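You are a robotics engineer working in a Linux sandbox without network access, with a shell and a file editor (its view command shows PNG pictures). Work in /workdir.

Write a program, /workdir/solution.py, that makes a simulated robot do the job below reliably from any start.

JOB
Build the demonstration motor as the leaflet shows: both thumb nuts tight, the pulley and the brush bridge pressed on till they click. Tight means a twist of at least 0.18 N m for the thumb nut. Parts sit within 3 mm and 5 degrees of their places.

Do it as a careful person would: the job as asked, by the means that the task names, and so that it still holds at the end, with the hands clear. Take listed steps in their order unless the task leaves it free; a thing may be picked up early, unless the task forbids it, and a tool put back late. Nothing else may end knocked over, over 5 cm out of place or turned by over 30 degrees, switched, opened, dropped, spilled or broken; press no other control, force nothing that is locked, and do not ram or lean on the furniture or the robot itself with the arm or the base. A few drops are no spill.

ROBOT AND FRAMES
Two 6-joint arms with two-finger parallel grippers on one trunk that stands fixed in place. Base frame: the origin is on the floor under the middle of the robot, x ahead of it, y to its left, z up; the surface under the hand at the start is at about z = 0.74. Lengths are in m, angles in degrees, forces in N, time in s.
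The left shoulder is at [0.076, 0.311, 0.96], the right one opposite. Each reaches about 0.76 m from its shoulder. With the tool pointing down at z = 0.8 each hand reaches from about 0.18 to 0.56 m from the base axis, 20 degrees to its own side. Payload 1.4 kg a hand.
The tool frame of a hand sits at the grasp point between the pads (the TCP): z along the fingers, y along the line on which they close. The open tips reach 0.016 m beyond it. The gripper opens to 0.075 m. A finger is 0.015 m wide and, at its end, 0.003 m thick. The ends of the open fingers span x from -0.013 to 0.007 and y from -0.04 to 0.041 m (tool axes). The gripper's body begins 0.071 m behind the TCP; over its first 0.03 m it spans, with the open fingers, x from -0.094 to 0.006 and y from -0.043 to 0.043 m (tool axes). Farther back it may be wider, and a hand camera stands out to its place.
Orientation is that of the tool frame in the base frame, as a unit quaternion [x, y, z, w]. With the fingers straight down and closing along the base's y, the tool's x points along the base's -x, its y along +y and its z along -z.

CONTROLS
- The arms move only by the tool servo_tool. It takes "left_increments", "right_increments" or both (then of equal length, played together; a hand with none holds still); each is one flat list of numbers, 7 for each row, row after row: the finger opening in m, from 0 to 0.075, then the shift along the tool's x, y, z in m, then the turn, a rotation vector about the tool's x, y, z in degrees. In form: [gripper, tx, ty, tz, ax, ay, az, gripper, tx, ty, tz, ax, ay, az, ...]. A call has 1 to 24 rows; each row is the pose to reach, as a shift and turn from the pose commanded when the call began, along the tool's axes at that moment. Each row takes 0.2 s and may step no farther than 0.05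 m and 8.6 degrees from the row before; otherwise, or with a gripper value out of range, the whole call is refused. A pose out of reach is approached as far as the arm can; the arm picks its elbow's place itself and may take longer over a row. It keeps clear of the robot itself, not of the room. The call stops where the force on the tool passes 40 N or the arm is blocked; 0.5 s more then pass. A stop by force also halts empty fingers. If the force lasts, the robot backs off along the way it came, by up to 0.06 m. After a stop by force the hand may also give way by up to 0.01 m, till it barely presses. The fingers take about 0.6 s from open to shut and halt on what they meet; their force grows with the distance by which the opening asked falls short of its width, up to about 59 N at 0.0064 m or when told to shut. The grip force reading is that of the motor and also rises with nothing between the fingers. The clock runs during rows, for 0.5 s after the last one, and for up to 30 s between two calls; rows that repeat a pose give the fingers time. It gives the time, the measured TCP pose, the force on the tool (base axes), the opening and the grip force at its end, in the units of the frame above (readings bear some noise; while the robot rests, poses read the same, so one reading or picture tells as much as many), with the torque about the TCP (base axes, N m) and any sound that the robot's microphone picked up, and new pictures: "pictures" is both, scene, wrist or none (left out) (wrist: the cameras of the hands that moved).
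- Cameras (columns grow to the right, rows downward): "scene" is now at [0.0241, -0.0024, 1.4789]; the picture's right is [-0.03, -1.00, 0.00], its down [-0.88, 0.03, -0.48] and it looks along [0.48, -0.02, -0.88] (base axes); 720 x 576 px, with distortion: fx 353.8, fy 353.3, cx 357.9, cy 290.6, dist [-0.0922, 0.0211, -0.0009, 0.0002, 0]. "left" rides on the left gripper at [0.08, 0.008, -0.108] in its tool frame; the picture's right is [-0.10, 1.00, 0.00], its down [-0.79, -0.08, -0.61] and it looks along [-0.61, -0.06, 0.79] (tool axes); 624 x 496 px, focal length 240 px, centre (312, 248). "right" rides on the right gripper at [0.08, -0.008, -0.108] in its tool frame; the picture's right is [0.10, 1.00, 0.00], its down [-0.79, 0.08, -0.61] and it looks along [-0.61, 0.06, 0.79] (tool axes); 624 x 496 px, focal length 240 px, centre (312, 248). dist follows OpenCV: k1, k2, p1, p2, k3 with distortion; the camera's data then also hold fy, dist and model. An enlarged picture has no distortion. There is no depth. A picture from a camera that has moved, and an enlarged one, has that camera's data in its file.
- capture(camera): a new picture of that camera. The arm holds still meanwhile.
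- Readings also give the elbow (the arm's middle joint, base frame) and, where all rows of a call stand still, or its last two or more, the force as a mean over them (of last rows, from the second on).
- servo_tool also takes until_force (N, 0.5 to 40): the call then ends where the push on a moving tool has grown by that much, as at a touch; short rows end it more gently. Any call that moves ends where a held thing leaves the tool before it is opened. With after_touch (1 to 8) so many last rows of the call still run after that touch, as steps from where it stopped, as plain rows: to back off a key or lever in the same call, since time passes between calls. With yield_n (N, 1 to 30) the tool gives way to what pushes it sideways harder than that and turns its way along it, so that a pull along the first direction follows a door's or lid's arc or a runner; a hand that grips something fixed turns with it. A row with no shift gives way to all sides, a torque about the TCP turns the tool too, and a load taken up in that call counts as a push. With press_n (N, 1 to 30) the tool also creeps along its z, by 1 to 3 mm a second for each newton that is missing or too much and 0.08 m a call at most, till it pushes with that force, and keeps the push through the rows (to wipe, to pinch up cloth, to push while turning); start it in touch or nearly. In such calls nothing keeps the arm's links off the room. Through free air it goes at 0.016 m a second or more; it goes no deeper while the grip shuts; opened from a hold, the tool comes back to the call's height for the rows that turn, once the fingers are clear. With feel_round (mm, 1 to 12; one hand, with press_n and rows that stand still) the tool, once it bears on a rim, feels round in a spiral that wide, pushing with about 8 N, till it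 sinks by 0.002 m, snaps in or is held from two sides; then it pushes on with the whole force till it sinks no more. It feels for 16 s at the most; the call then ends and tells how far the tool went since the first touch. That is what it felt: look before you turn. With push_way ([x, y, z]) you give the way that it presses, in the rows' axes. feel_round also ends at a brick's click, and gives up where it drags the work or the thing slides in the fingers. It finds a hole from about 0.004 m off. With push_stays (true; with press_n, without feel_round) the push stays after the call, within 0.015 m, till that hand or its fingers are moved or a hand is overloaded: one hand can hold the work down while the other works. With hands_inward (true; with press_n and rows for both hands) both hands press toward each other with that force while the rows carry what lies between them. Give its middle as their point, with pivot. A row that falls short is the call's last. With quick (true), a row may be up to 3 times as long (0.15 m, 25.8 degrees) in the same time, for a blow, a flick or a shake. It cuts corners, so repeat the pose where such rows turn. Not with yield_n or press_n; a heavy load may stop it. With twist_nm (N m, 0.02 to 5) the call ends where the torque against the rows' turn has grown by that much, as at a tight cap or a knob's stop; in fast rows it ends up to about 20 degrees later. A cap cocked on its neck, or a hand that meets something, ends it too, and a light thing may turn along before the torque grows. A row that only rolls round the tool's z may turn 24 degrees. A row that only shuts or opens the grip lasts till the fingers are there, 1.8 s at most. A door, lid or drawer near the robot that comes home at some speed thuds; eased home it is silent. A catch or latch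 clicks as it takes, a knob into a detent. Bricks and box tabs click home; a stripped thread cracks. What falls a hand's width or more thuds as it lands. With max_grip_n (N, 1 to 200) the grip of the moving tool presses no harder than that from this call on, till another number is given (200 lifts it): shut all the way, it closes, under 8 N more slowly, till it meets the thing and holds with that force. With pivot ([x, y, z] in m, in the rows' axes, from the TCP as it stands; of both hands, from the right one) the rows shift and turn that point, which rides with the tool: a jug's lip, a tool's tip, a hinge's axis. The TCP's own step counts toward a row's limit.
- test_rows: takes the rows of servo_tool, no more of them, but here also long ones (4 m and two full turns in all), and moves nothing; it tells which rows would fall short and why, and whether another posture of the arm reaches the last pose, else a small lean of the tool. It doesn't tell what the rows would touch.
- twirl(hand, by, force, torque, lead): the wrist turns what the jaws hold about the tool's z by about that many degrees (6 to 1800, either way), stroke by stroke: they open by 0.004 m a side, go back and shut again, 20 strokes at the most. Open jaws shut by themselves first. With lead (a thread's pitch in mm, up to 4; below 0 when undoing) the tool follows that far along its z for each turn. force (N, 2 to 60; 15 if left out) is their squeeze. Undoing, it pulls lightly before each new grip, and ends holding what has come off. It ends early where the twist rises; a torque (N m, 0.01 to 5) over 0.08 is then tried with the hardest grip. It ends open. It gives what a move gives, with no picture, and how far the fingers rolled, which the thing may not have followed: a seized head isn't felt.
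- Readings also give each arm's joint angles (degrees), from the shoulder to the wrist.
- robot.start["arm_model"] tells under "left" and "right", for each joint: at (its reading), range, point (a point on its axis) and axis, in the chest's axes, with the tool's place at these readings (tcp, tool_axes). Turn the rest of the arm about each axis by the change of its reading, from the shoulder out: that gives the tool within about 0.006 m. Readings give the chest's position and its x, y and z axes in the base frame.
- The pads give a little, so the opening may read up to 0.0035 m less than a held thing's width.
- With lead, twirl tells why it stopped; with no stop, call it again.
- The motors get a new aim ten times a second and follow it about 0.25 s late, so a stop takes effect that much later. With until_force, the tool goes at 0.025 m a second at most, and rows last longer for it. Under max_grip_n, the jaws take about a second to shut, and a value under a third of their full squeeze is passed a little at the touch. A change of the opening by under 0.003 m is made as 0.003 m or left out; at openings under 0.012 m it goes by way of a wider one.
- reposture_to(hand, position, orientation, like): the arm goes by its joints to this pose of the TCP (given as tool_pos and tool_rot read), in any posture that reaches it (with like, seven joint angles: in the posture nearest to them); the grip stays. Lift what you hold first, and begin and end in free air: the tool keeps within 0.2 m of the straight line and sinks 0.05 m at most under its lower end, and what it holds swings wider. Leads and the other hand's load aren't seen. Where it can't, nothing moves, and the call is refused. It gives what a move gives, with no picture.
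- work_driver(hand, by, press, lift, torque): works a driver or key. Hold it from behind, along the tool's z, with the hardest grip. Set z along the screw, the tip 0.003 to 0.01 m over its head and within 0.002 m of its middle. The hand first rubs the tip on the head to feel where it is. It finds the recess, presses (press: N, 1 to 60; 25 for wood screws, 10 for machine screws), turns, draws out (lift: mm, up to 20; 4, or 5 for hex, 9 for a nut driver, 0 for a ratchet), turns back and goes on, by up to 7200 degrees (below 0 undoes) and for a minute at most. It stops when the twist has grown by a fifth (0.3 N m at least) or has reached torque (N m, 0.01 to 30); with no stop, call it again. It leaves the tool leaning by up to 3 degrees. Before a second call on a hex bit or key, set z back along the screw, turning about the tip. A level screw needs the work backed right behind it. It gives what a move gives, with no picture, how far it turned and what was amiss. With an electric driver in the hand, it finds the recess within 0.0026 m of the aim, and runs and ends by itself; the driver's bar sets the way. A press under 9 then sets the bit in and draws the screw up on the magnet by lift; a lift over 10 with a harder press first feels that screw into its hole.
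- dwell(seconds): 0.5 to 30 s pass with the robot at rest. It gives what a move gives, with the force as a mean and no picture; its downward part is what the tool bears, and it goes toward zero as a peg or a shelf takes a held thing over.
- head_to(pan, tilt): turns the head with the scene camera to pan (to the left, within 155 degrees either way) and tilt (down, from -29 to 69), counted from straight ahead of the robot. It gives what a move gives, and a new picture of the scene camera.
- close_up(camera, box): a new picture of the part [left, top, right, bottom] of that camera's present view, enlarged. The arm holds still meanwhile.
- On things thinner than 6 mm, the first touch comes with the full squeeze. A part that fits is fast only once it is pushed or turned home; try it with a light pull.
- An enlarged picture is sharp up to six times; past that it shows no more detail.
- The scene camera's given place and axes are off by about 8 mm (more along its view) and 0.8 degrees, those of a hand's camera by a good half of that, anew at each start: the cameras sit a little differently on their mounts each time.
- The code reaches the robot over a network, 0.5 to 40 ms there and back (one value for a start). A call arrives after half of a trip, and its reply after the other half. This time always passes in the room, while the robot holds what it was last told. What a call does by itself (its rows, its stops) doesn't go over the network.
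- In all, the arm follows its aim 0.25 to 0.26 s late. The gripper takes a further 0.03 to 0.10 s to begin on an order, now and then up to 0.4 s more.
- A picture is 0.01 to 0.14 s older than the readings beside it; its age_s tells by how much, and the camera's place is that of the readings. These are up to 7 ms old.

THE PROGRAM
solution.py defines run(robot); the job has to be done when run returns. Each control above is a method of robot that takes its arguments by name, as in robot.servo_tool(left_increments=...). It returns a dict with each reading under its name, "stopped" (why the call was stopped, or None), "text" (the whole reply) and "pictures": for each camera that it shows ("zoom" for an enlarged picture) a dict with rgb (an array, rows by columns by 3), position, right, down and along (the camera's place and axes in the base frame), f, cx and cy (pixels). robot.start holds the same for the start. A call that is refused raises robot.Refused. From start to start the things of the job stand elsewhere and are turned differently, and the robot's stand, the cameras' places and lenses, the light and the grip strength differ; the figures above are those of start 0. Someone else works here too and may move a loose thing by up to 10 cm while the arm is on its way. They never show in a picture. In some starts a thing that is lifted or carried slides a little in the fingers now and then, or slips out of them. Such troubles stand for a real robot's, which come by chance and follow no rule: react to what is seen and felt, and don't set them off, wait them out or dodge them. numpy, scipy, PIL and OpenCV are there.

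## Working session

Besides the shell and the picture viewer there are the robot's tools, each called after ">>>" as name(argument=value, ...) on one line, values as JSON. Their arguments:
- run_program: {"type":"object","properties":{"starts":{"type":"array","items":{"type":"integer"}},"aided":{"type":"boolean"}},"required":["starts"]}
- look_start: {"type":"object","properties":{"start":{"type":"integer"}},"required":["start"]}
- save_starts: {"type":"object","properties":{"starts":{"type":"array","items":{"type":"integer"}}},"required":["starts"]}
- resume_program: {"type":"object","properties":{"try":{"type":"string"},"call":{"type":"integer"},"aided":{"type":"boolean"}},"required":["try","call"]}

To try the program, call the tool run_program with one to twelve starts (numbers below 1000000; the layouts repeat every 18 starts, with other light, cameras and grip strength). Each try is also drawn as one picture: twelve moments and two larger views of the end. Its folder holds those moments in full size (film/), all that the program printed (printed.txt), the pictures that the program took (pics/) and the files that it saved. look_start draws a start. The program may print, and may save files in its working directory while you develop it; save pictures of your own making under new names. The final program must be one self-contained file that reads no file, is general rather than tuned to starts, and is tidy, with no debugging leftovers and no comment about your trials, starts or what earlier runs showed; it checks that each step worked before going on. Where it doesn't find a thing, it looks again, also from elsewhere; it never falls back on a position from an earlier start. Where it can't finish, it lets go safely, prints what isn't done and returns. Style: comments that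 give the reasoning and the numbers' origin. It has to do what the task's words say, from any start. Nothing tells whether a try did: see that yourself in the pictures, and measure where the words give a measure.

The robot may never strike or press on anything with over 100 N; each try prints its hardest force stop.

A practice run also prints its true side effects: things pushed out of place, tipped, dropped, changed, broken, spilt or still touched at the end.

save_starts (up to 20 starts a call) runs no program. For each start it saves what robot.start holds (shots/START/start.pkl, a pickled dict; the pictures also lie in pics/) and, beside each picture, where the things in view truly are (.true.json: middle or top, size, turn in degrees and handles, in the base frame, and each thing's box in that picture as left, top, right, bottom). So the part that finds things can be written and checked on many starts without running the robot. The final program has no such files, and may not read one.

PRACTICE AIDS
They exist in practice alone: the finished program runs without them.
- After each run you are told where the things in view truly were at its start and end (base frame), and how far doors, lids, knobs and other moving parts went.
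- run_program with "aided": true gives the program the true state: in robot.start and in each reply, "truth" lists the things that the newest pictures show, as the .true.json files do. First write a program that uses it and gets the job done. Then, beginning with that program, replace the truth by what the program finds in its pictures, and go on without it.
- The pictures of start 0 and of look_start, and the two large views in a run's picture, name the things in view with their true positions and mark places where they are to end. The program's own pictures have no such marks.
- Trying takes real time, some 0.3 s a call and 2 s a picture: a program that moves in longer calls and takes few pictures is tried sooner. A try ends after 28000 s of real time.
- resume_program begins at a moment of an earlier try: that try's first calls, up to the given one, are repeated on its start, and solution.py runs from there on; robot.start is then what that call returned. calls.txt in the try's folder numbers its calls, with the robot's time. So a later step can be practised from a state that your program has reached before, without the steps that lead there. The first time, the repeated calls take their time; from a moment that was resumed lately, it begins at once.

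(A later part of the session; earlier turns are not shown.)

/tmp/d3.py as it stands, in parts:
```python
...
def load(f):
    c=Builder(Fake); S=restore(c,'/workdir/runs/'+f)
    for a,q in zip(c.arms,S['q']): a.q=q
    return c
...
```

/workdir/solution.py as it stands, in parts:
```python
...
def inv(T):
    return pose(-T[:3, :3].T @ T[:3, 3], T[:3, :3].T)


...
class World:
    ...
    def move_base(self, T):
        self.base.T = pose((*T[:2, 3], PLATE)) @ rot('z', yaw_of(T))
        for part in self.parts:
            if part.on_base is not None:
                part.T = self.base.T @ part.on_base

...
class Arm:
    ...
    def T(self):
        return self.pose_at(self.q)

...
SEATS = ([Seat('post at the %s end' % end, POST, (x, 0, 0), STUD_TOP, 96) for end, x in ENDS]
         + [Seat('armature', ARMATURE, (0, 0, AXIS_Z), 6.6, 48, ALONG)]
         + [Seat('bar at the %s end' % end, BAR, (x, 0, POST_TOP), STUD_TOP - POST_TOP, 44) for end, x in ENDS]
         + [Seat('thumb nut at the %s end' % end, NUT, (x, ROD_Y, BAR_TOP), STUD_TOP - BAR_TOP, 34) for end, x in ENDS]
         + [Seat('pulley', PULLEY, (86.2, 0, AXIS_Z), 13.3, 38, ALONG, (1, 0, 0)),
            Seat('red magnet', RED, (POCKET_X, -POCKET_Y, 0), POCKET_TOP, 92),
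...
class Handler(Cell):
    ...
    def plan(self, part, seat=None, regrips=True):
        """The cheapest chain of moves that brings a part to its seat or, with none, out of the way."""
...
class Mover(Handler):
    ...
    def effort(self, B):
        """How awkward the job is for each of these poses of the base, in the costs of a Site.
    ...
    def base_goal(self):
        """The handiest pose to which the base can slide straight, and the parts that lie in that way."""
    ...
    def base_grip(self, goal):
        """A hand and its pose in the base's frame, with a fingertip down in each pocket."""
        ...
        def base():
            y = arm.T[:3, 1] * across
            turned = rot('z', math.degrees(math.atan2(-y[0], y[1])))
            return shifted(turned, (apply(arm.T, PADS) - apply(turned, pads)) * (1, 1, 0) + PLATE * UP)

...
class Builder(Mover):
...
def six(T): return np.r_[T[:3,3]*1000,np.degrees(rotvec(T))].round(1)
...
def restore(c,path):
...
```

```bash
cd /workdir; cat > exp/t10.py <<'EOF'
import os,sys; os.chdir('/tmp'); exec(open('/workdir/solution.py').read())
def log(*a): pass
class Fake: Refused=Exception; start=pickle.load(open('/workdir/shots/0/start.pkl','rb'))
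for f in sys.argv[1:]:
    c=Builder(Fake); restore(c,'/workdir/runs/'+f+'/cp_cal.pkl'); way,bl=c.base_goal(); out=[]
    if len(way)>1:
        try: arm,G=c.base_grip(way[-1])
        except Trouble as e: out.append('NOGRIP')
    for p in bl:
        pl=c.plan(p); out.append('aside '+p.kind.name+('' if pl else ' FAIL'))
        if pl: p.T=pl[1][-1][3].T@inv(pl[1][-1][3].hold.G)
    c.world.move_base(way[-1])
    for seat in SEATS:
        ps=[p for p in c.world.parts if p.kind is seat.kind and not p.seat and p.T is not None]
        if not ps: out.append('?'); continue
        plans=[(c.plan(p,seat),p) for p in ps]; plan,part=min(plans,key=lambda x:x[0][0] if x[0] else 99)
        out.append('%.1f/%d'%(plan[0],len(plan[1])) if plan else 'NONE')
        part.seat=seat; part.on_base=seat.T; c.world.move_base(c.world.base.T)
    print(f[4:],six(way[0])[[0,1,5]].round(),six(way[-1])[[0,1,5]].round(),'%.1f'%c.effort(way[-1][None])[0],' '.join(out),flush=True)
EOF
(python exp/t10.py $(for s in 18 19 20 21 22 23 24 25 26 27 28 29; do echo 025_start$s; done) > /tmp/a.txt 2>&1 &); python exp/t10.py $(for s in 30 31 32 33 34 35 36 37 38 39 40 43; do echo 026_start$s; done) > /tmp/b.txt 2>&1; sleep 15; cat /tmp/a.txt /tmp/b.txt
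```

```text
start18 [410. -54.  25.] [340. -15.   5.] 0.0 1.2/1 1.3/1 1.5/1 1.3/1 1.5/1 1.0/1 1.2/1 6.0/3 1.3/1 2.3/1 6.6/4
start19 [501. -85. 171.] [385. -90. 161.] 3.3 3.1/1 3.7/2 1.1/1 3.0/1 3.5/1 2.1/1 2.2/1 7.2/3 1.1/1 3.3/1 3.1/2
start20 [488. -14. -16.] [415. -75. -16.] 3.0 1.3/1 2.3/1 1.0/1 1.4/1 2.6/1 1.0/1 2.3/2 5.1/2 4.7/3 3.0/1 6.7/3
start21 [ 374. -105.  -21.] [ 374. -105.  -21.] 3.0 1.5/1 4.9/1 1.1/1 1.8/1 4.7/2 1.0/1 2.4/2 5.6/3 1.3/1 2.3/1 4.9/3
start22 [443.  -3. 167.] [415. -30. 137.] 3.1 2.2/1 1.2/1 1.0/1 2.5/1 1.6/1 2.0/1 2.5/2 4.5/3 1.3/1 6.3/2 4.9/3
start23 [397.  50.  -9.] [370.  30.  -9.] 0.0 1.2/1 1.3/1 1.3/1 1.3/1 NONE 1.0/1 2.3/1 4.9/2 5.2/3 2.4/1 4.6/3
start24 [404. -82. -16.] [355.  15.   4.] 0.1 aside bar 1.2/1 1.3/1 1.1/1 1.3/1 1.5/1 1.0/1 3.5/2 5.7/2 6.0/3 6.0/3 5.3/3
start25 [ 423.  -22. -150.] [ 385.  -30. -120.] 1.5 1.0/1 1.3/1 1.0/1 1.3/1 5.1/2 2.7/1 1.5/1 2.3/1 4.9/3 1.5/1 6.4/3
start26 [489. -15.  78.] [340. -15.  78.] 0.0 aside blue magnet aside post 1.3/1 1.3/1 1.4/1 1.6/1 1.3/1 1.0/1 1.0/1 3.2/1 1.0/1 4.0/2 4.6/3
start27 [430. -52. -79.] [295.  -0. -89.] 0.0 1.0/1 1.3/1 1.0/1 1.3/1 1.8/1 1.0/1 1.3/1 4.5/2 1.8/1 8.6/3 4.9/3
start28 [478. -38. -92.] [340.  -0. -92.] 0.0 aside post 1.2/1 1.3/1 1.8/1 1.3/1 1.8/1 1.0/1 1.3/1 2.2/1 1.7/1 5.7/3 4.0/2
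start29 [432.  60.   5.] [340.  30.   5.] 0.0 1.2/1 1.3/1 ? 1.1/1 1.4/1 1.0/1 1.0/1 4.3/2 3.1/2 1.3/1 5.1/3
start30 [ 507.    9. -159.] [ 385.   -0. -129.] 1.9 4.4/3 5.5/3 1.1/1 1.3/1 1.4/1 1.3/1 1.3/1 5.1/2 5.7/4 6.0/4 4.0/2
start31 [ 384.  -25. -177.] [385. -75. 163.] 3.5 2.3/1 1.0/1 1.0/1 3.4/1 7.7/4 ? ? ? 1.2/1 6.7/4 5.1/3
start32 [386.  24.   1.] [355.  -0.   1.] 0.0 1.2/1 7.0/4 1.0/1 1.4/1 1.8/1 1.0/1 1.0/1 4.9/2 1.9/1 7.3/3 4.7/3
start33 [410.  78. -40.] [355.  45. -40.] 0.1 aside post 1.0/1 3.7/2 1.0/1 1.3/1 3.8/2 1.0/1 1.1/1 6.5/3 1.3/1 3.0/1 3.6/2
start34 [ 534. -113.   86.] [400. -90.  86.] 3.0 ? ? 1.0/1 1.9/1 1.8/1 2.0/2 2.8/2 6.0/2 1.3/1 2.1/1 3.8/2
start35 [ 506. -108.  -89.] [295. -75. -89.] 1.7 1.0/1 1.3/1 1.1/1 1.3/1 2.0/1 1.0/1 2.1/2 2.1/1 4.8/3 1.5/1 3.1/2
start36 [409. -40.  25.] [340.  -0.   5.] 0.0 1.2/1 1.3/1 1.5/1 1.3/1 1.8/1 1.0/1 1.2/1 6.0/3 1.3/1 2.3/1 6.5/4
start37 [492. -79. 172.] [385. -75. 162.] 3.5 4.6/2 ? 1.2/1 2.9/1 3.4/2 1.8/1 1.0/1 4.9/2 1.3/1 3.5/2 3.0/2
start38 [472. -10. -16.] [400. -75. -16.] 3.0 1.4/1 2.4/1 1.0/1 1.4/1 2.6/1 1.0/1 2.3/2 5.0/2 5.1/3 2.8/1 6.7/3
start39 [ 386. -102.  -21.] [ 386. -102.  -21.] 3.0 1.5/1 4.9/1 1.0/1 1.8/1 4.5/2 1.0/1 2.4/2 5.8/3 1.3/1 2.3/1 4.9/3
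start40 [445.  -5. 167.] [415. -30. 137.] 3.1 2.2/1 1.2/1 1.0/1 2.6/1 1.3/1 2.7/1 2.5/2 4.5/3 1.3/1 6.1/2 4.9/3
start43 [ 420.  -19. -150.] [ 385.  -30. -120.] 1.5 1.0/1 1.3/1 1.0/1 1.3/1 4.9/2 2.7/1 1.5/1 2.3/1 5.7/3 1.5/1 6.6/3
```

>>> run_program(starts=[41,42,44,45,47,49,50,51,53,57,58,61])

```text
start 41: the program ran to its end; ended at 1256 s after 916 calls; force stops 0; side effects: none; picture: runs/030_start41/film.png
truly, at the start (base frame, m): motor base middle [0.399, 0.042, 0.785], turned -10.0 degrees; bearing post middle [0.308, 0.311, 0.773], turned 116.0 degrees; bearing bar middle [0.376, 0.406, 0.752], turned -170.0 degrees; bearing post middle [0.481, 0.316, 0.773], turned -88.0 degrees; bearing bar middle [0.254, 0.388, 0.751], turned 108.0 degrees; armature middle [0.298, -0.214, 0.776], turned 8.0 degrees; red magnet middle [0.379, -0.362, 0.75], turned 27.0 degrees; blue magnet middle [0.447, -0.187, 0.781], turned -3.0 degrees; thumb nut middle [0.507, 0.44, 0.751], turned 33.0 degrees; thumb nut middle [0.274, 0.257, 0.753], turned 89.0 degrees; pulley middle [0.244, -0.287, 0.753], turned -157.0 degrees; brush bridge middle [0.492, -0.254, 0.754], turned -21.0 degrees; bearing board middle [0.395, 0.322, 0.743], turned -84.0 degrees; armature board middle [0.367, -0.205, 0.759], turned -83.0 degrees; motor leaflet middle [0.708, 0.089, 0.873], turned -79.0 degrees
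truly, at the end (base frame, m): motor base middle [0.369, 0.028, 0.785], turned -9.0 degrees; bearing post middle [0.439, 0.016, 0.785], turned -9.0 degrees; bearing bar middle [0.301, 0.039, 0.818], turned 172.0 degrees; bearing post middle [0.3, 0.038, 0.785], turned 171.0 degrees; bearing bar middle [0.439, 0.017, 0.818], turned -9.0 degrees; armature middle [0.376, 0.027, 0.808], turned 82.0 degrees; red magnet middle [0.375, -0.009, 0.793], turned 172.0 degrees; blue magnet middle [0.387, 0.061, 0.793], turned -9.0 degrees; thumb nut middle [0.441, 0.033, 0.831], turned 161.0 degrees; thumb nut middle [0.303, 0.054, 0.831], turned 46.0 degrees; pulley middle [0.461, 0.013, 0.808], turned 81.0 degrees; brush bridge middle [0.329, 0.034, 0.798], turned 172.0 degrees; bearing board middle [0.395, 0.322, 0.743], turned -84.0 degrees; armature board middle [0.367, -0.205, 0.759], turned -83.0 degrees
Trying again: the left arm was stopped: stopped in row 6 (left hand): the held thing left the tool; the commanded pose is now the measured one
The motor is built.

start 42: the program ran to its end; ended at 1341 s after 945 calls; force stops 0; side effects: none; picture: runs/030_start42/film.png
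truly, at the start (base frame, m): motor base middle [0.394, -0.083, 0.785], turned -16.0 degrees; bearing post middle [0.406, 0.183, 0.773], turned -145.0 degrees; bearing bar middle [0.427, 0.089, 0.751], turned 176.0 degrees; bearing post middle [0.529, 0.289, 0.773], turned 174.0 degrees; bearing bar middle [0.347, 0.281, 0.752], turned -101.0 degrees; armature middle [0.379, -0.339, 0.776], turned 2.0 degrees; red magnet middle [0.552, -0.35, 0.781], turned -35.0 degrees; blue magnet middle [0.583, -0.499, 0.75], turned -134.0 degrees; thumb nut middle [0.324, 0.182, 0.753], turned -86.0 degrees; thumb nut middle [0.29, 0.112, 0.751], turned -152.0 degrees; pulley middle [0.465, -0.267, 0.753], turned -13.0 degrees; brush bridge middle [0.312, -0.294, 0.753], turned -179.0 degrees; bearing board middle [0.424, 0.195, 0.743], turned -86.0 degrees; armature board middle [0.449, -0.338, 0.759], turned -89.0 degrees
truly, at the end (base frame, m): motor base middle [0.342, -0.005, 0.785], turned 0.0 degrees; bearing post middle [0.412, -0.005, 0.785], turned -180.0 degrees; bearing bar middle [0.272, -0.006, 0.818], turned 1.0 degrees; bearing post middle [0.272, -0.006, 0.785], turned -180.0 degrees; bearing bar middle [0.412, -0.004, 0.818], turned 1.0 degrees; armature middle [0.349, -0.005, 0.808], turned 91.0 degrees; red magnet middle [0.354, -0.041, 0.793], turned 0.0 degrees; blue magnet middle [0.354, 0.031, 0.793], turned 0.0 degrees; thumb nut middle [0.272, 0.01, 0.831], turned 28.0 degrees; thumb nut middle [0.412, 0.011, 0.831], turned -135.0 degrees; pulley middle [0.435, -0.005, 0.808], turned 90.0 degrees; brush bridge middle [0.301, -0.006, 0.798], turned -180.0 degrees; armature board middle [0.449, -0.338, 0.759], turned -89.0 degrees; bearing board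 middle [0.424, 0.195, 0.743], turned -86.0 degrees
The motor is built.

start 44: the program ran to its end; ended at 1196 s after 838 calls; force stops 0; side effects: none; picture: runs/030_start44/film.png
truly, at the start (base frame, m): motor base middle [0.484, -0.011, 0.785], turned 79.0 degrees; bearing post middle [0.541, 0.287, 0.773], turned 30.0 degrees; bearing bar middle [0.389, 0.254, 0.752], turned 175.0 degrees; bearing post middle [0.301, 0.159, 0.773], turned 176.0 degrees; bearing bar middle [0.551, 0.345, 0.752], turned -78.0 degrees; armature middle [0.356, -0.307, 0.776], turned 3.0 degrees; red magnet middle [0.532, -0.277, 0.781], turned -44.0 degrees; blue magnet middle [0.441, -0.15, 0.761], turned -10.0 degrees; thumb nut middle [0.401, 0.183, 0.753], turned -15.0 degrees; thumb nut middle [0.508, 0.227, 0.753], turned 20.0 degrees; pulley middle [0.287, -0.246, 0.752], turned -132.0 degrees; brush bridge middle [0.415, -0.341, 0.754], turned 16.0 degrees; bearing board middle [0.427, 0.25, 0.743], turned -88.0 degrees; armature board middle [0.426, -0.303, 0.759], turned -87.0 degrees
truly, at the end (base frame, m): motor base middle [0.356, -0.015, 0.785], turned 79.0 degrees; bearing post middle [0.369, 0.054, 0.785], turned -101.0 degrees; bearing bar middle [0.37, 0.054, 0.818], turned 79.0 degrees; bearing post middle [0.343, -0.084, 0.785], turned -101.0 degrees; bearing bar middle [0.343, -0.084, 0.818], turned -101.0 degrees; armature middle [0.357, -0.009, 0.808], turned -11.0 degrees; red magnet middle [0.394, -0.01, 0.793], turned -101.0 degrees; blue magnet middle [0.323, 0.004, 0.793], turned 79.0 degrees; thumb nut middle [0.354, 0.057, 0.831], turned 4.0 degrees; thumb nut middle [0.327, -0.081, 0.831], turned 83.0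 degrees; pulley middle [0.373, 0.076, 0.808], turned 169.0 degrees; brush bridge middle [0.348, -0.055, 0.798], turned -101.0 degrees; armature board middle [0.426, -0.303, 0.759], turned -87.0 degrees; bearing board middle [0.427, 0.25, 0.743], turned -88.0 degrees
The motor is built.

start 45: the program ran to its end; ended at 908 s after 619 calls; force stops 0; side effects: none; picture: runs/030_start45/film.png
truly, at the start (base frame, m): motor base middle [0.425, -0.047, 0.785], turned -79.0 degrees; bearing post middle [0.376, 0.334, 0.773], turned 82.0 degrees; bearing bar middle [0.44, 0.154, 0.752], turned -80.0 degrees; bearing post middle [0.509, 0.15, 0.773], turned -171.0 degrees; bearing bar middle [0.548, 0.324, 0.752], turned 143.0 degrees; armature middle [0.351, -0.332, 0.776], turned -4.0 degrees; red magnet middle [0.3, -0.249, 0.781], turned -111.0 degrees; blue magnet middle [0.527, -0.437, 0.781], turned -43.0 degrees; thumb nut middle [0.438, 0.339, 0.753], turned -77.0 degrees; thumb nut middle [0.486, 0.31, 0.753], turned -73.0 degrees; pulley middle [0.459, -0.403, 0.753], turned 27.0 degrees; brush bridge middle [0.439, -0.266, 0.754], turned 167.0 degrees; bearing board middle [0.43, 0.245, 0.743], turned -90.0 degrees; armature board middle [0.421, -0.337, 0.759], turned -94.0 degrees; motor leaflet middle [0.687, -0.028, 0.873], turned -92.0 degrees
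truly, at the end (base frame, m): motor base middle [0.292, 0.0, 0.785], turned -89.0 degrees; bearing post middle [0.291, 0.07, 0.785], turned -89.0 degrees; bearing bar middle [0.291, 0.07, 0.818], turned -89.0 degrees; bearing post middle [0.294, -0.07, 0.785], turned 91.0 degrees; bearing bar middle [0.294, -0.07, 0.818], turned 91.0 degrees; armature middle [0.292, -0.007, 0.808], turned 1.0 degrees; red magnet middle [0.256, -0.013, 0.793], turned -89.0 degrees; blue magnet middle [0.524, -0.437, 0.781], turned -48.0 degrees; thumb nut middle [0.309, -0.07, 0.831], turned 8.0 degrees; thumb nut middle [0.307, 0.07, 0.831], turned 33.0 degrees; pulley middle [0.294, -0.093, 0.808], turned -179.0 degrees; brush bridge middle [0.439, -0.266, 0.754], turned -54.0 degrees; armature board middle [0.421, -0.337, 0.759], turned -94.0 degrees; bearing board middle [0.43, 0.245, 0.743], turned -90.0 degrees
Trying again: the way leaves the right arm's reach
Trying again: the way leaves the right arm's reach
Trying again: the way leaves the right arm's reach
Trying again: the way leaves the right arm's reach
Trying again: the way leaves the right arm's reach
Trying again: the way leaves the right arm's reach
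Trying again: the way leaves the right arm's reach
Giving up: the way leaves the right arm's reach
While drawing the hands clear: the way leaves the right arm's reach
While drawing the hands clear: the way leaves the right arm's reach
While drawing the hands clear: the right hand doesn't come free
Not done: blue magnet, brush bridge

start 47: the program ran to its end; ended at 1122 s after 789 calls; force stops 0; side effects: none; picture: runs/030_start47/film.png
truly, at the start (base frame, m): motor base middle [0.433, 0.061, 0.785], turned 5.0 degrees; bearing post middle [0.462, 0.369, 0.773], turned 103.0 degrees; bearing bar middle [0.538, 0.22, 0.752], turned 69.0 degrees; bearing post middle [0.548, 0.305, 0.773], turned -39.0 degrees; bearing bar middle [0.453, 0.202, 0.752], turned -159.0 degrees; armature middle [0.36, -0.26, 0.776], turned 1.0 degrees; red magnet middle [0.407, -0.414, 0.753], turned 133.0 degrees; blue magnet middle [0.489, -0.295, 0.781], turned 82.0 degrees; thumb nut middle [0.426, 0.303, 0.753], turned 99.0 degrees; thumb nut middle [0.463, 0.407, 0.748], turned 26.0 degrees; pulley middle [0.288, -0.151, 0.751], turned 123.0 degrees; brush bridge middle [0.563, -0.314, 0.754], turned 0.0 degrees; bearing board middle [0.445, 0.293, 0.743], turned -80.0 degrees; armature board middle [0.43, -0.26, 0.759], turned -90.0 degrees; motor leaflet middle [0.746, 0.101, 0.873], turned -103.0 degrees
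truly, at the end (base frame, m): motor base middle [0.343, 0.036, 0.785], turned 5.0 degrees; bearing post middle [0.273, 0.03, 0.785], turned 5.0 degrees; bearing bar middle [0.273, 0.03, 0.818], turned 6.0 degrees; bearing post middle [0.413, 0.042, 0.785], turned 5.0 degrees; bearing bar middle [0.413, 0.042, 0.818], turned -175.0 degrees; armature middle [0.349, 0.036, 0.808], turned 96.0 degrees; red magnet middle [0.358, 0.001, 0.793], turned 6.0 degrees; blue magnet middle [0.351, 0.073, 0.793], turned -175.0 degrees; thumb nut middle [0.272, 0.045, 0.831], turned 116.0 degrees; thumb nut middle [0.411, 0.058, 0.831], turned 24.0 degrees; pulley middle [0.435, 0.043, 0.808], turned -85.0 degrees; brush bridge middle [0.302, 0.032, 0.798], turned -175.0 degrees; armature board middle [0.43, -0.26, 0.759], turned -90.0 degrees; bearing board middle [0.445, 0.293, 0.743], turned -80.0 degrees
The motor is built.

start 49: the program ran to its end; ended at 1460 s after 1052 calls; force stops 0; side effects: none; picture: runs/030_start49/film.png
truly, at the start (base frame, m): motor base middle [0.39, -0.022, 0.785], turned -177.0 degrees; bearing post middle [0.302, 0.253, 0.773], turned 10.0 degrees; bearing bar middle [0.261, 0.348, 0.751], turned -101.0 degrees; bearing post middle [0.494, 0.205, 0.773], turned -102.0 degrees; bearing bar middle [0.501, 0.141, 0.751], turned 51.0 degrees; armature middle [0.319, -0.313, 0.776], turned 3.0 degrees; red magnet middle [0.425, -0.258, 0.781], turned 83.0 degrees; blue magnet middle [0.477, -0.4, 0.781], turned 125.0 degrees; thumb nut middle [0.328, 0.157, 0.753], turned -73.0 degrees; thumb nut middle [0.407, 0.161, 0.753], turned 141.0 degrees; pulley middle [0.396, -0.433, 0.752], turned 113.0 degrees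; brush bridge middle [0.28, -0.198, 0.754], turned 92.0 degrees; bearing board middle [0.38, 0.245, 0.743], turned -90.0 degrees; armature board middle [0.389, -0.31, 0.759], turned -88.0 degrees; motor leaflet middle [0.695, -0.04, 0.873], turned -76.0 degrees
truly, at the end (base frame, m): motor base middle [0.408, -0.066, 0.785], turned 164.0 degrees; bearing post middle [0.34, -0.047, 0.785], turned -16.0 degrees; bearing bar middle [0.34, -0.047, 0.818], turned -16.0 degrees; bearing post middle [0.476, -0.086, 0.785], turned -16.0 degrees; bearing bar middle [0.476, -0.085, 0.818], turned 163.0 degrees; armature middle [0.402, -0.065, 0.808], turned -105.0 degrees; red magnet middle [0.406, -0.029, 0.793], turned 164.0 degrees; blue magnet middle [0.386, -0.098, 0.793], turned 164.0 degrees; thumb nut middle [0.336, -0.062, 0.831], turned 4.0 degrees; thumb nut middle [0.471, -0.101, 0.831], turned 176.0 degrees; pulley middle [0.319, -0.041, 0.808], turned 74.0 degrees; brush bridge middle [0.447, -0.078, 0.798], turned 164.0 degrees; armature board middle [0.389, -0.31, 0.759], turned -88.0 degrees; bearing board middle [0.38, 0.244, 0.743], turned -90.0 degrees
Trying again: the left arm was stopped: stopped in row 6 (left hand): the held thing left the tool; the commanded pose is now the measured one
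Trying again: the left arm was stopped: stopped in row 6 (left hand): the held thing left the tool; the commanded pose is now the measured one
Trying again: the left arm was stopped: stopped in row 9 (left hand): the held thing left the tool; the commanded pose is now the measured one
The motor is built.

start 50: the program ran to its end; ended at 1474 s after 1157 calls; force stops 0; side effects: none; picture: runs/030_start50/film.png
truly, at the start (base frame, m): motor base middle [0.388, 0.023, 0.785], turned 1.0 degrees; bearing post middle [0.375, 0.156, 0.773], turned 50.0 degrees; bearing bar middle [0.424, 0.35, 0.751], turned -47.0 degrees; bearing post middle [0.591, 0.231, 0.752], turned -5.0 degrees; bearing bar middle [0.297, 0.14, 0.746], turned -98.0 degrees; armature middle [0.361, -0.3, 0.776], turned 2.0 degrees; red magnet middle [0.308, -0.188, 0.781], turned 79.0 degrees; blue magnet middle [0.532, -0.303, 0.781], turned 150.0 degrees; thumb nut middle [0.384, 0.273, 0.753], turned 27.0 degrees; thumb nut middle [0.314, 0.235, 0.753], turned -31.0 degrees; pulley middle [0.477, -0.419, 0.752], turned -154.0 degrees; brush bridge middle [0.471, -0.208, 0.754], turned 117.0 degrees; bearing board middle [0.431, 0.241, 0.743], turned -95.0 degrees; armature board middle [0.431, -0.297, 0.759], turned -88.0 degrees; motor leaflet middle [0.755, 0.026, 0.873], turned -102.0 degrees
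truly, at the end (base frame, m): motor base middle [0.366, 0.014, 0.785], turned 1.0 degrees; bearing post middle [0.297, 0.012, 0.785], turned 1.0 degrees; bearing bar middle [0.297, 0.013, 0.818], turned 1.0 degrees; bearing post middle [0.437, 0.016, 0.785], turned -179.0 degrees; bearing bar middle [0.436, 0.016, 0.818], turned 1.0 degrees; armature middle [0.373, 0.014, 0.808], turned 80.0 degrees; red magnet middle [0.379, -0.022, 0.793], turned -179.0 degrees; blue magnet middle [0.378, 0.05, 0.793], turned -179.0 degrees; thumb nut middle [0.296, 0.029, 0.831], turned 27.0 degrees; thumb nut middle [0.436, 0.031, 0.832], turned -11.0 degrees; pulley middle [0.459, 0.017, 0.808], turned -89.0 degrees; brush bridge middle [0.325, 0.013, 0.798], turned -178.0 degrees; armature board middle [0.431, -0.297, 0.759], turned -88.0 degrees; bearing board middle [0.431, 0.241, 0.743], turned -95.0 degrees
Trying again: the thumb nut at the pulley end doesn't get tight
The motor is built.

start 51: the program ran to its end; ended at 1147 s after 806 calls; force stops 0; side effects: none; picture: runs/030_start51/film.png
truly, at the start (base frame, m): motor base middle [0.409, 0.076, 0.785], turned -40.0 degrees; bearing post middle [0.343, 0.335, 0.773], turned 178.0 degrees; bearing bar middle [0.479, 0.436, 0.752], turned -116.0 degrees; bearing post middle [0.357, 0.224, 0.76], turned -96.0 degrees; bearing bar middle [0.286, 0.364, 0.75], turned -24.0 degrees; armature middle [0.371, -0.267, 0.776], turned 10.0 degrees; red magnet middle [0.552, -0.231, 0.781], turned -81.0 degrees; blue magnet middle [0.566, -0.099, 0.775], turned 108.0 degrees; thumb nut middle [0.473, 0.378, 0.753], turned 105.0 degrees; thumb nut middle [0.512, 0.284, 0.753], turned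 -34.0 degrees; pulley middle [0.3, -0.184, 0.753], turned 108.0 degrees; brush bridge middle [0.47, -0.187, 0.754], turned -83.0 degrees; bearing board middle [0.426, 0.345, 0.743], turned -93.0 degrees; armature board middle [0.44, -0.255, 0.759], turned -80.0 degrees
truly, at the end (base frame, m): motor base middle [0.355, 0.044, 0.785], turned -40.0 degrees; bearing post middle [0.302, 0.089, 0.785], turned 140.0 degrees; bearing bar middle [0.302, 0.089, 0.818], turned 140.0 degrees; bearing post middle [0.408, -0.002, 0.785], turned -41.0 degrees; bearing bar middle [0.409, -0.001, 0.818], turned 140.0 degrees; armature middle [0.36, 0.039, 0.808], turned 50.0 degrees; red magnet middle [0.341, 0.009, 0.793], turned -40.0 degrees; blue magnet middle [0.388, 0.063, 0.793], turned 140.0 degrees; thumb nut middle [0.312, 0.102, 0.831], turned -171.0 degrees; thumb nut middle [0.419, 0.011, 0.831], turned 11.0 degrees; pulley middle [0.426, -0.017, 0.808], turned -131.0 degrees; brush bridge middle [0.324, 0.071, 0.798], turned 140.0 degrees; bearing board middle [0.426, 0.344, 0.743], turned -93.0 degrees; armature board middle [0.44, -0.255, 0.759], turned -80.0 degrees
Trying again: the left arm was stopped: stopped in row 8 (left hand): the held thing left the tool; the commanded pose is now the measured one
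The motor is built.

start 53: the program ran to its end; ended at 1344 s after 955 calls; force stops 0; side effects: none; picture: runs/030_start53/film.png
truly, at the start (base frame, m): motor base middle [0.495, -0.118, 0.785], turned -89.0 degrees; bearing post middle [0.314, 0.214, 0.773], turned 49.0 degrees; bearing bar middle [0.448, 0.244, 0.752], turned 159.0 degrees; bearing post middle [0.52, 0.163, 0.773], turned -115.0 degrees; bearing bar middle [0.419, 0.099, 0.752], turned -61.0 degrees; armature middle [0.36, -0.41, 0.776], turned 1.0 degrees; red magnet middle [0.374, -0.573, 0.75], turned 28.0 degrees; blue magnet middle [0.431, -0.505, 0.781], turned -2.0 degrees; thumb nut middle [0.321, 0.068, 0.753], turned -31.0 degrees; thumb nut middle [0.454, 0.146, 0.753], turned -76.0 degrees; pulley middle [0.294, -0.327, 0.752], turned 53.0 degrees; brush bridge middle [0.574, -0.339, 0.753], turned 0.0 degrees; armature board middle [0.43, -0.41, 0.759], turned -90.0 degrees; bearing board middle [0.404, 0.148, 0.743], turned -99.0 degrees
truly, at the end (base frame, m): motor base middle [0.302, -0.075, 0.785], turned -100.0 degrees; bearing post middle [0.313, -0.006, 0.785], turned -100.0 degrees; bearing bar middle [0.289, -0.144, 0.818], turned 80.0 degrees; bearing post middle [0.29, -0.145, 0.785], turned 80.0 degrees; bearing bar middle [0.313, -0.007, 0.818], turned -100.0 degrees; armature middle [0.301, -0.082, 0.808], turned -9.0 degrees; red magnet middle [0.264, -0.081, 0.793], turned 80.0 degrees; blue magnet middle [0.336, -0.094, 0.793], turned 80.0 degrees; thumb nut middle [0.33, -0.009, 0.831], turned 101.0 degrees; thumb nut middle [0.306, -0.147, 0.831], turned 152.0 degrees; pulley middle [0.286, -0.167, 0.808], turned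 170.0 degrees; brush bridge middle [0.309, -0.035, 0.798], turned -100.0 degrees; armature board middle [0.43, -0.41, 0.759], turned -90.0 degrees
The motor is built.

start 57: the program ran to its end; ended at 1526 s after 1115 calls; force stops 0; side effects: none; picture: runs/030_start57/film.png
truly, at the start (base frame, m): motor base middle [0.386, -0.101, 0.785], turned -21.0 degrees; bearing post middle [0.49, 0.14, 0.773], turned 29.0 degrees; bearing bar middle [0.293, 0.257, 0.751], turned 126.0 degrees; bearing post middle [0.57, 0.103, 0.771], turned 50.0 degrees; bearing bar middle [0.391, 0.163, 0.752], turned 77.0 degrees; armature middle [0.351, -0.362, 0.776], turned -22.0 degrees; red magnet middle [0.509, -0.316, 0.781], turned 18.0 degrees; blue magnet middle [0.383, -0.447, 0.781], turned -150.0 degrees; thumb nut middle [0.289, 0.167, 0.753], turned -133.0 degrees; thumb nut middle [0.527, 0.23, 0.753], turned -128.0 degrees; pulley middle [0.451, -0.515, 0.753], turned -76.0 degrees; brush bridge middle [0.507, -0.383, 0.754], turned 51.0 degrees; bearing board middle [0.416, 0.169, 0.743], turned -83.0 degrees; armature board middle [0.416, -0.388, 0.759], turned -112.0 degrees
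truly, at the end (base frame, m): motor base middle [0.386, -0.101, 0.785], turned -21.0 degrees; bearing post middle [0.321, -0.075, 0.785], turned -21.0 degrees; bearing bar middle [0.452, -0.126, 0.818], turned 160.0 degrees; bearing post middle [0.451, -0.126, 0.785], turned -21.0 degrees; bearing bar middle [0.321, -0.076, 0.818], turned 160.0 degrees; armature middle [0.393, -0.103, 0.808], turned 70.0 degrees; red magnet middle [0.384, -0.139, 0.793], turned 159.0 degrees; blue magnet middle [0.411, -0.071, 0.793], turned -21.0 degrees; thumb nut middle [0.458, -0.111, 0.831], turned 164.0 degrees; thumb nut middle [0.327, -0.061, 0.831], turned -34.0 degrees; pulley middle [0.473, -0.134, 0.808], turned -111.0 degrees; brush bridge middle [0.348, -0.086, 0.798], turned 159.0 degrees; armature board middle [0.416, -0.388, 0.759], turned -112.0 degrees; bearing board middle [0.416, 0.169, 0.743], turned -83.0 degrees
Trying again: the thumb nut at the commutator end doesn't get tight
The motor is built.

start 58: the program ran to its end; ended at 1294 s after 945 calls; force stops 0; side effects: none; picture: runs/030_start58/film.png
truly, at the start (base frame, m): motor base middle [0.443, -0.008, 0.785], turned 167.0 degrees; bearing post middle [0.463, 0.153, 0.773], turned -97.0 degrees; bearing bar middle [0.554, 0.348, 0.751], turned -151.0 degrees; bearing post middle [0.38, 0.148, 0.773], turned -41.0 degrees; bearing bar middle [0.456, 0.311, 0.752], turned -71.0 degrees; armature middle [0.321, -0.326, 0.776], turned 11.0 degrees; red magnet middle [0.456, -0.204, 0.781], turned 145.0 degrees; blue magnet middle [0.58, -0.347, 0.75], turned -100.0 degrees; thumb nut middle [0.286, 0.157, 0.747], turned -146.0 degrees; thumb nut middle [0.291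, 0.254, 0.75], turned 149.0 degrees; pulley middle [0.428, -0.418, 0.753], turned -65.0 degrees; brush bridge middle [0.403, -0.31, 0.754], turned 91.0 degrees; armature board middle [0.39, -0.313, 0.759], turned -79.0 degrees; bearing board middle [0.43, 0.245, 0.743], turned -90.0 degrees; motor leaflet middle [0.75, -0.046, 0.873], turned -104.0 degrees
truly, at the end (base frame, m): motor base middle [0.412, -0.036, 0.785], turned 138.0 degrees; bearing post middle [0.36, 0.011, 0.785], turned 138.0 degrees; bearing bar middle [0.359, 0.01, 0.818], turned 138.0 degrees; bearing post middle [0.465, -0.082, 0.785], turned -42.0 degrees; bearing bar middle [0.465, -0.083, 0.818], turned -42.0 degrees; armature middle [0.407, -0.031, 0.808], turned -131.0 degrees; red magnet middle [0.426, -0.001, 0.793], turned 138.0 degrees; blue magnet middle [0.379, -0.055, 0.793], turned -42.0 degrees; thumb nut middle [0.453, -0.094, 0.831], turned -15.0 degrees; thumb nut middle [0.349, -0.001, 0.831], turned -171.0 degrees; pulley middle [0.343, 0.026, 0.808], turned 48.0 degrees; brush bridge middle [0.442, -0.063, 0.798], turned -42.0 degrees; armature board middle [0.39, -0.313, 0.759], turned -79.0 degrees; bearing board middle [0.43, 0.245, 0.743], turned -90.0 degrees
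Trying again: the thumb nut at the commutator end doesn't get tight
Trying again: the thumb nut at the commutator end doesn't get tight
The motor is built.

start 61: the program ran to its end; ended at 1392 s after 1039 calls; force stops 0; side effects: none; picture: runs/030_start61/film.png
truly, at the start (base frame, m): motor base middle [0.412, -0.019, 0.785], turned -150.0 degrees; bearing post middle [0.532, 0.275, 0.773], turned -168.0 degrees; bearing bar middle [0.416, 0.153, 0.752], turned 128.0 degrees; bearing post middle [0.457, 0.25, 0.773], turned 51.0 degrees; bearing bar middle [0.332, 0.114, 0.749], turned -91.0 degrees; armature middle [0.36, -0.31, 0.776], turned 0.0 degrees; red magnet middle [0.606, -0.38, 0.75], turned 62.0 degrees; blue magnet middle [0.443, -0.252, 0.781], turned -98.0 degrees; thumb nut middle [0.482, 0.14, 0.751], turned 67.0 degrees; pulley middle [0.53, -0.249, 0.753], turned 66.0 degrees; brush bridge middle [0.286, -0.242, 0.753], turned 180.0 degrees; bearing board middle [0.44, 0.243, 0.743], turned -84.0 degrees; armature board middle [0.43, -0.31, 0.759], turned -90.0 degrees; motor leaflet middle [0.717, -0.056, 0.873], turned -95.0 degrees
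truly, at the end (base frame, m): motor base middle [0.381, -0.032, 0.785], turned -122.0 degrees; bearing post middle [0.345, -0.092, 0.785], turned 58.0 degrees; bearing bar middle [0.417, 0.027, 0.818], turned 58.0 degrees; bearing post middle [0.417, 0.027, 0.785], turned 59.0 degrees; bearing bar middle [0.344, -0.092, 0.818], turned -122.0 degrees; armature middle [0.377, -0.039, 0.808], turned -30.0 degrees; red magnet middle [0.343, -0.023, 0.793], turned -122.0 degrees; blue magnet middle [0.405, -0.062, 0.793], turned -121.0 degrees; thumb nut middle [0.358, -0.1, 0.831], turned 77.0 degrees; thumb nut middle [0.431, 0.019, 0.831], turned 139.0 degrees; pulley middle [0.332, -0.112, 0.808], turned -32.0 degrees; brush bridge middle [0.402, 0.003, 0.798], turned -122.0 degrees; armature board middle [0.43, -0.31, 0.759], turned -90.0 degrees; bearing board middle [0.44, 0.243, 0.743], turned -84.0 degrees
Trying again: the thumb nut at the commutator end doesn't get tight
Trying again: the thumb nut at the commutator end doesn't get tight
Trying again: the fingers don't close on the thumb nut at the commutator end
Trying again: the thumb nut at the commutator end doesn't get tight
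The motor is built.
```

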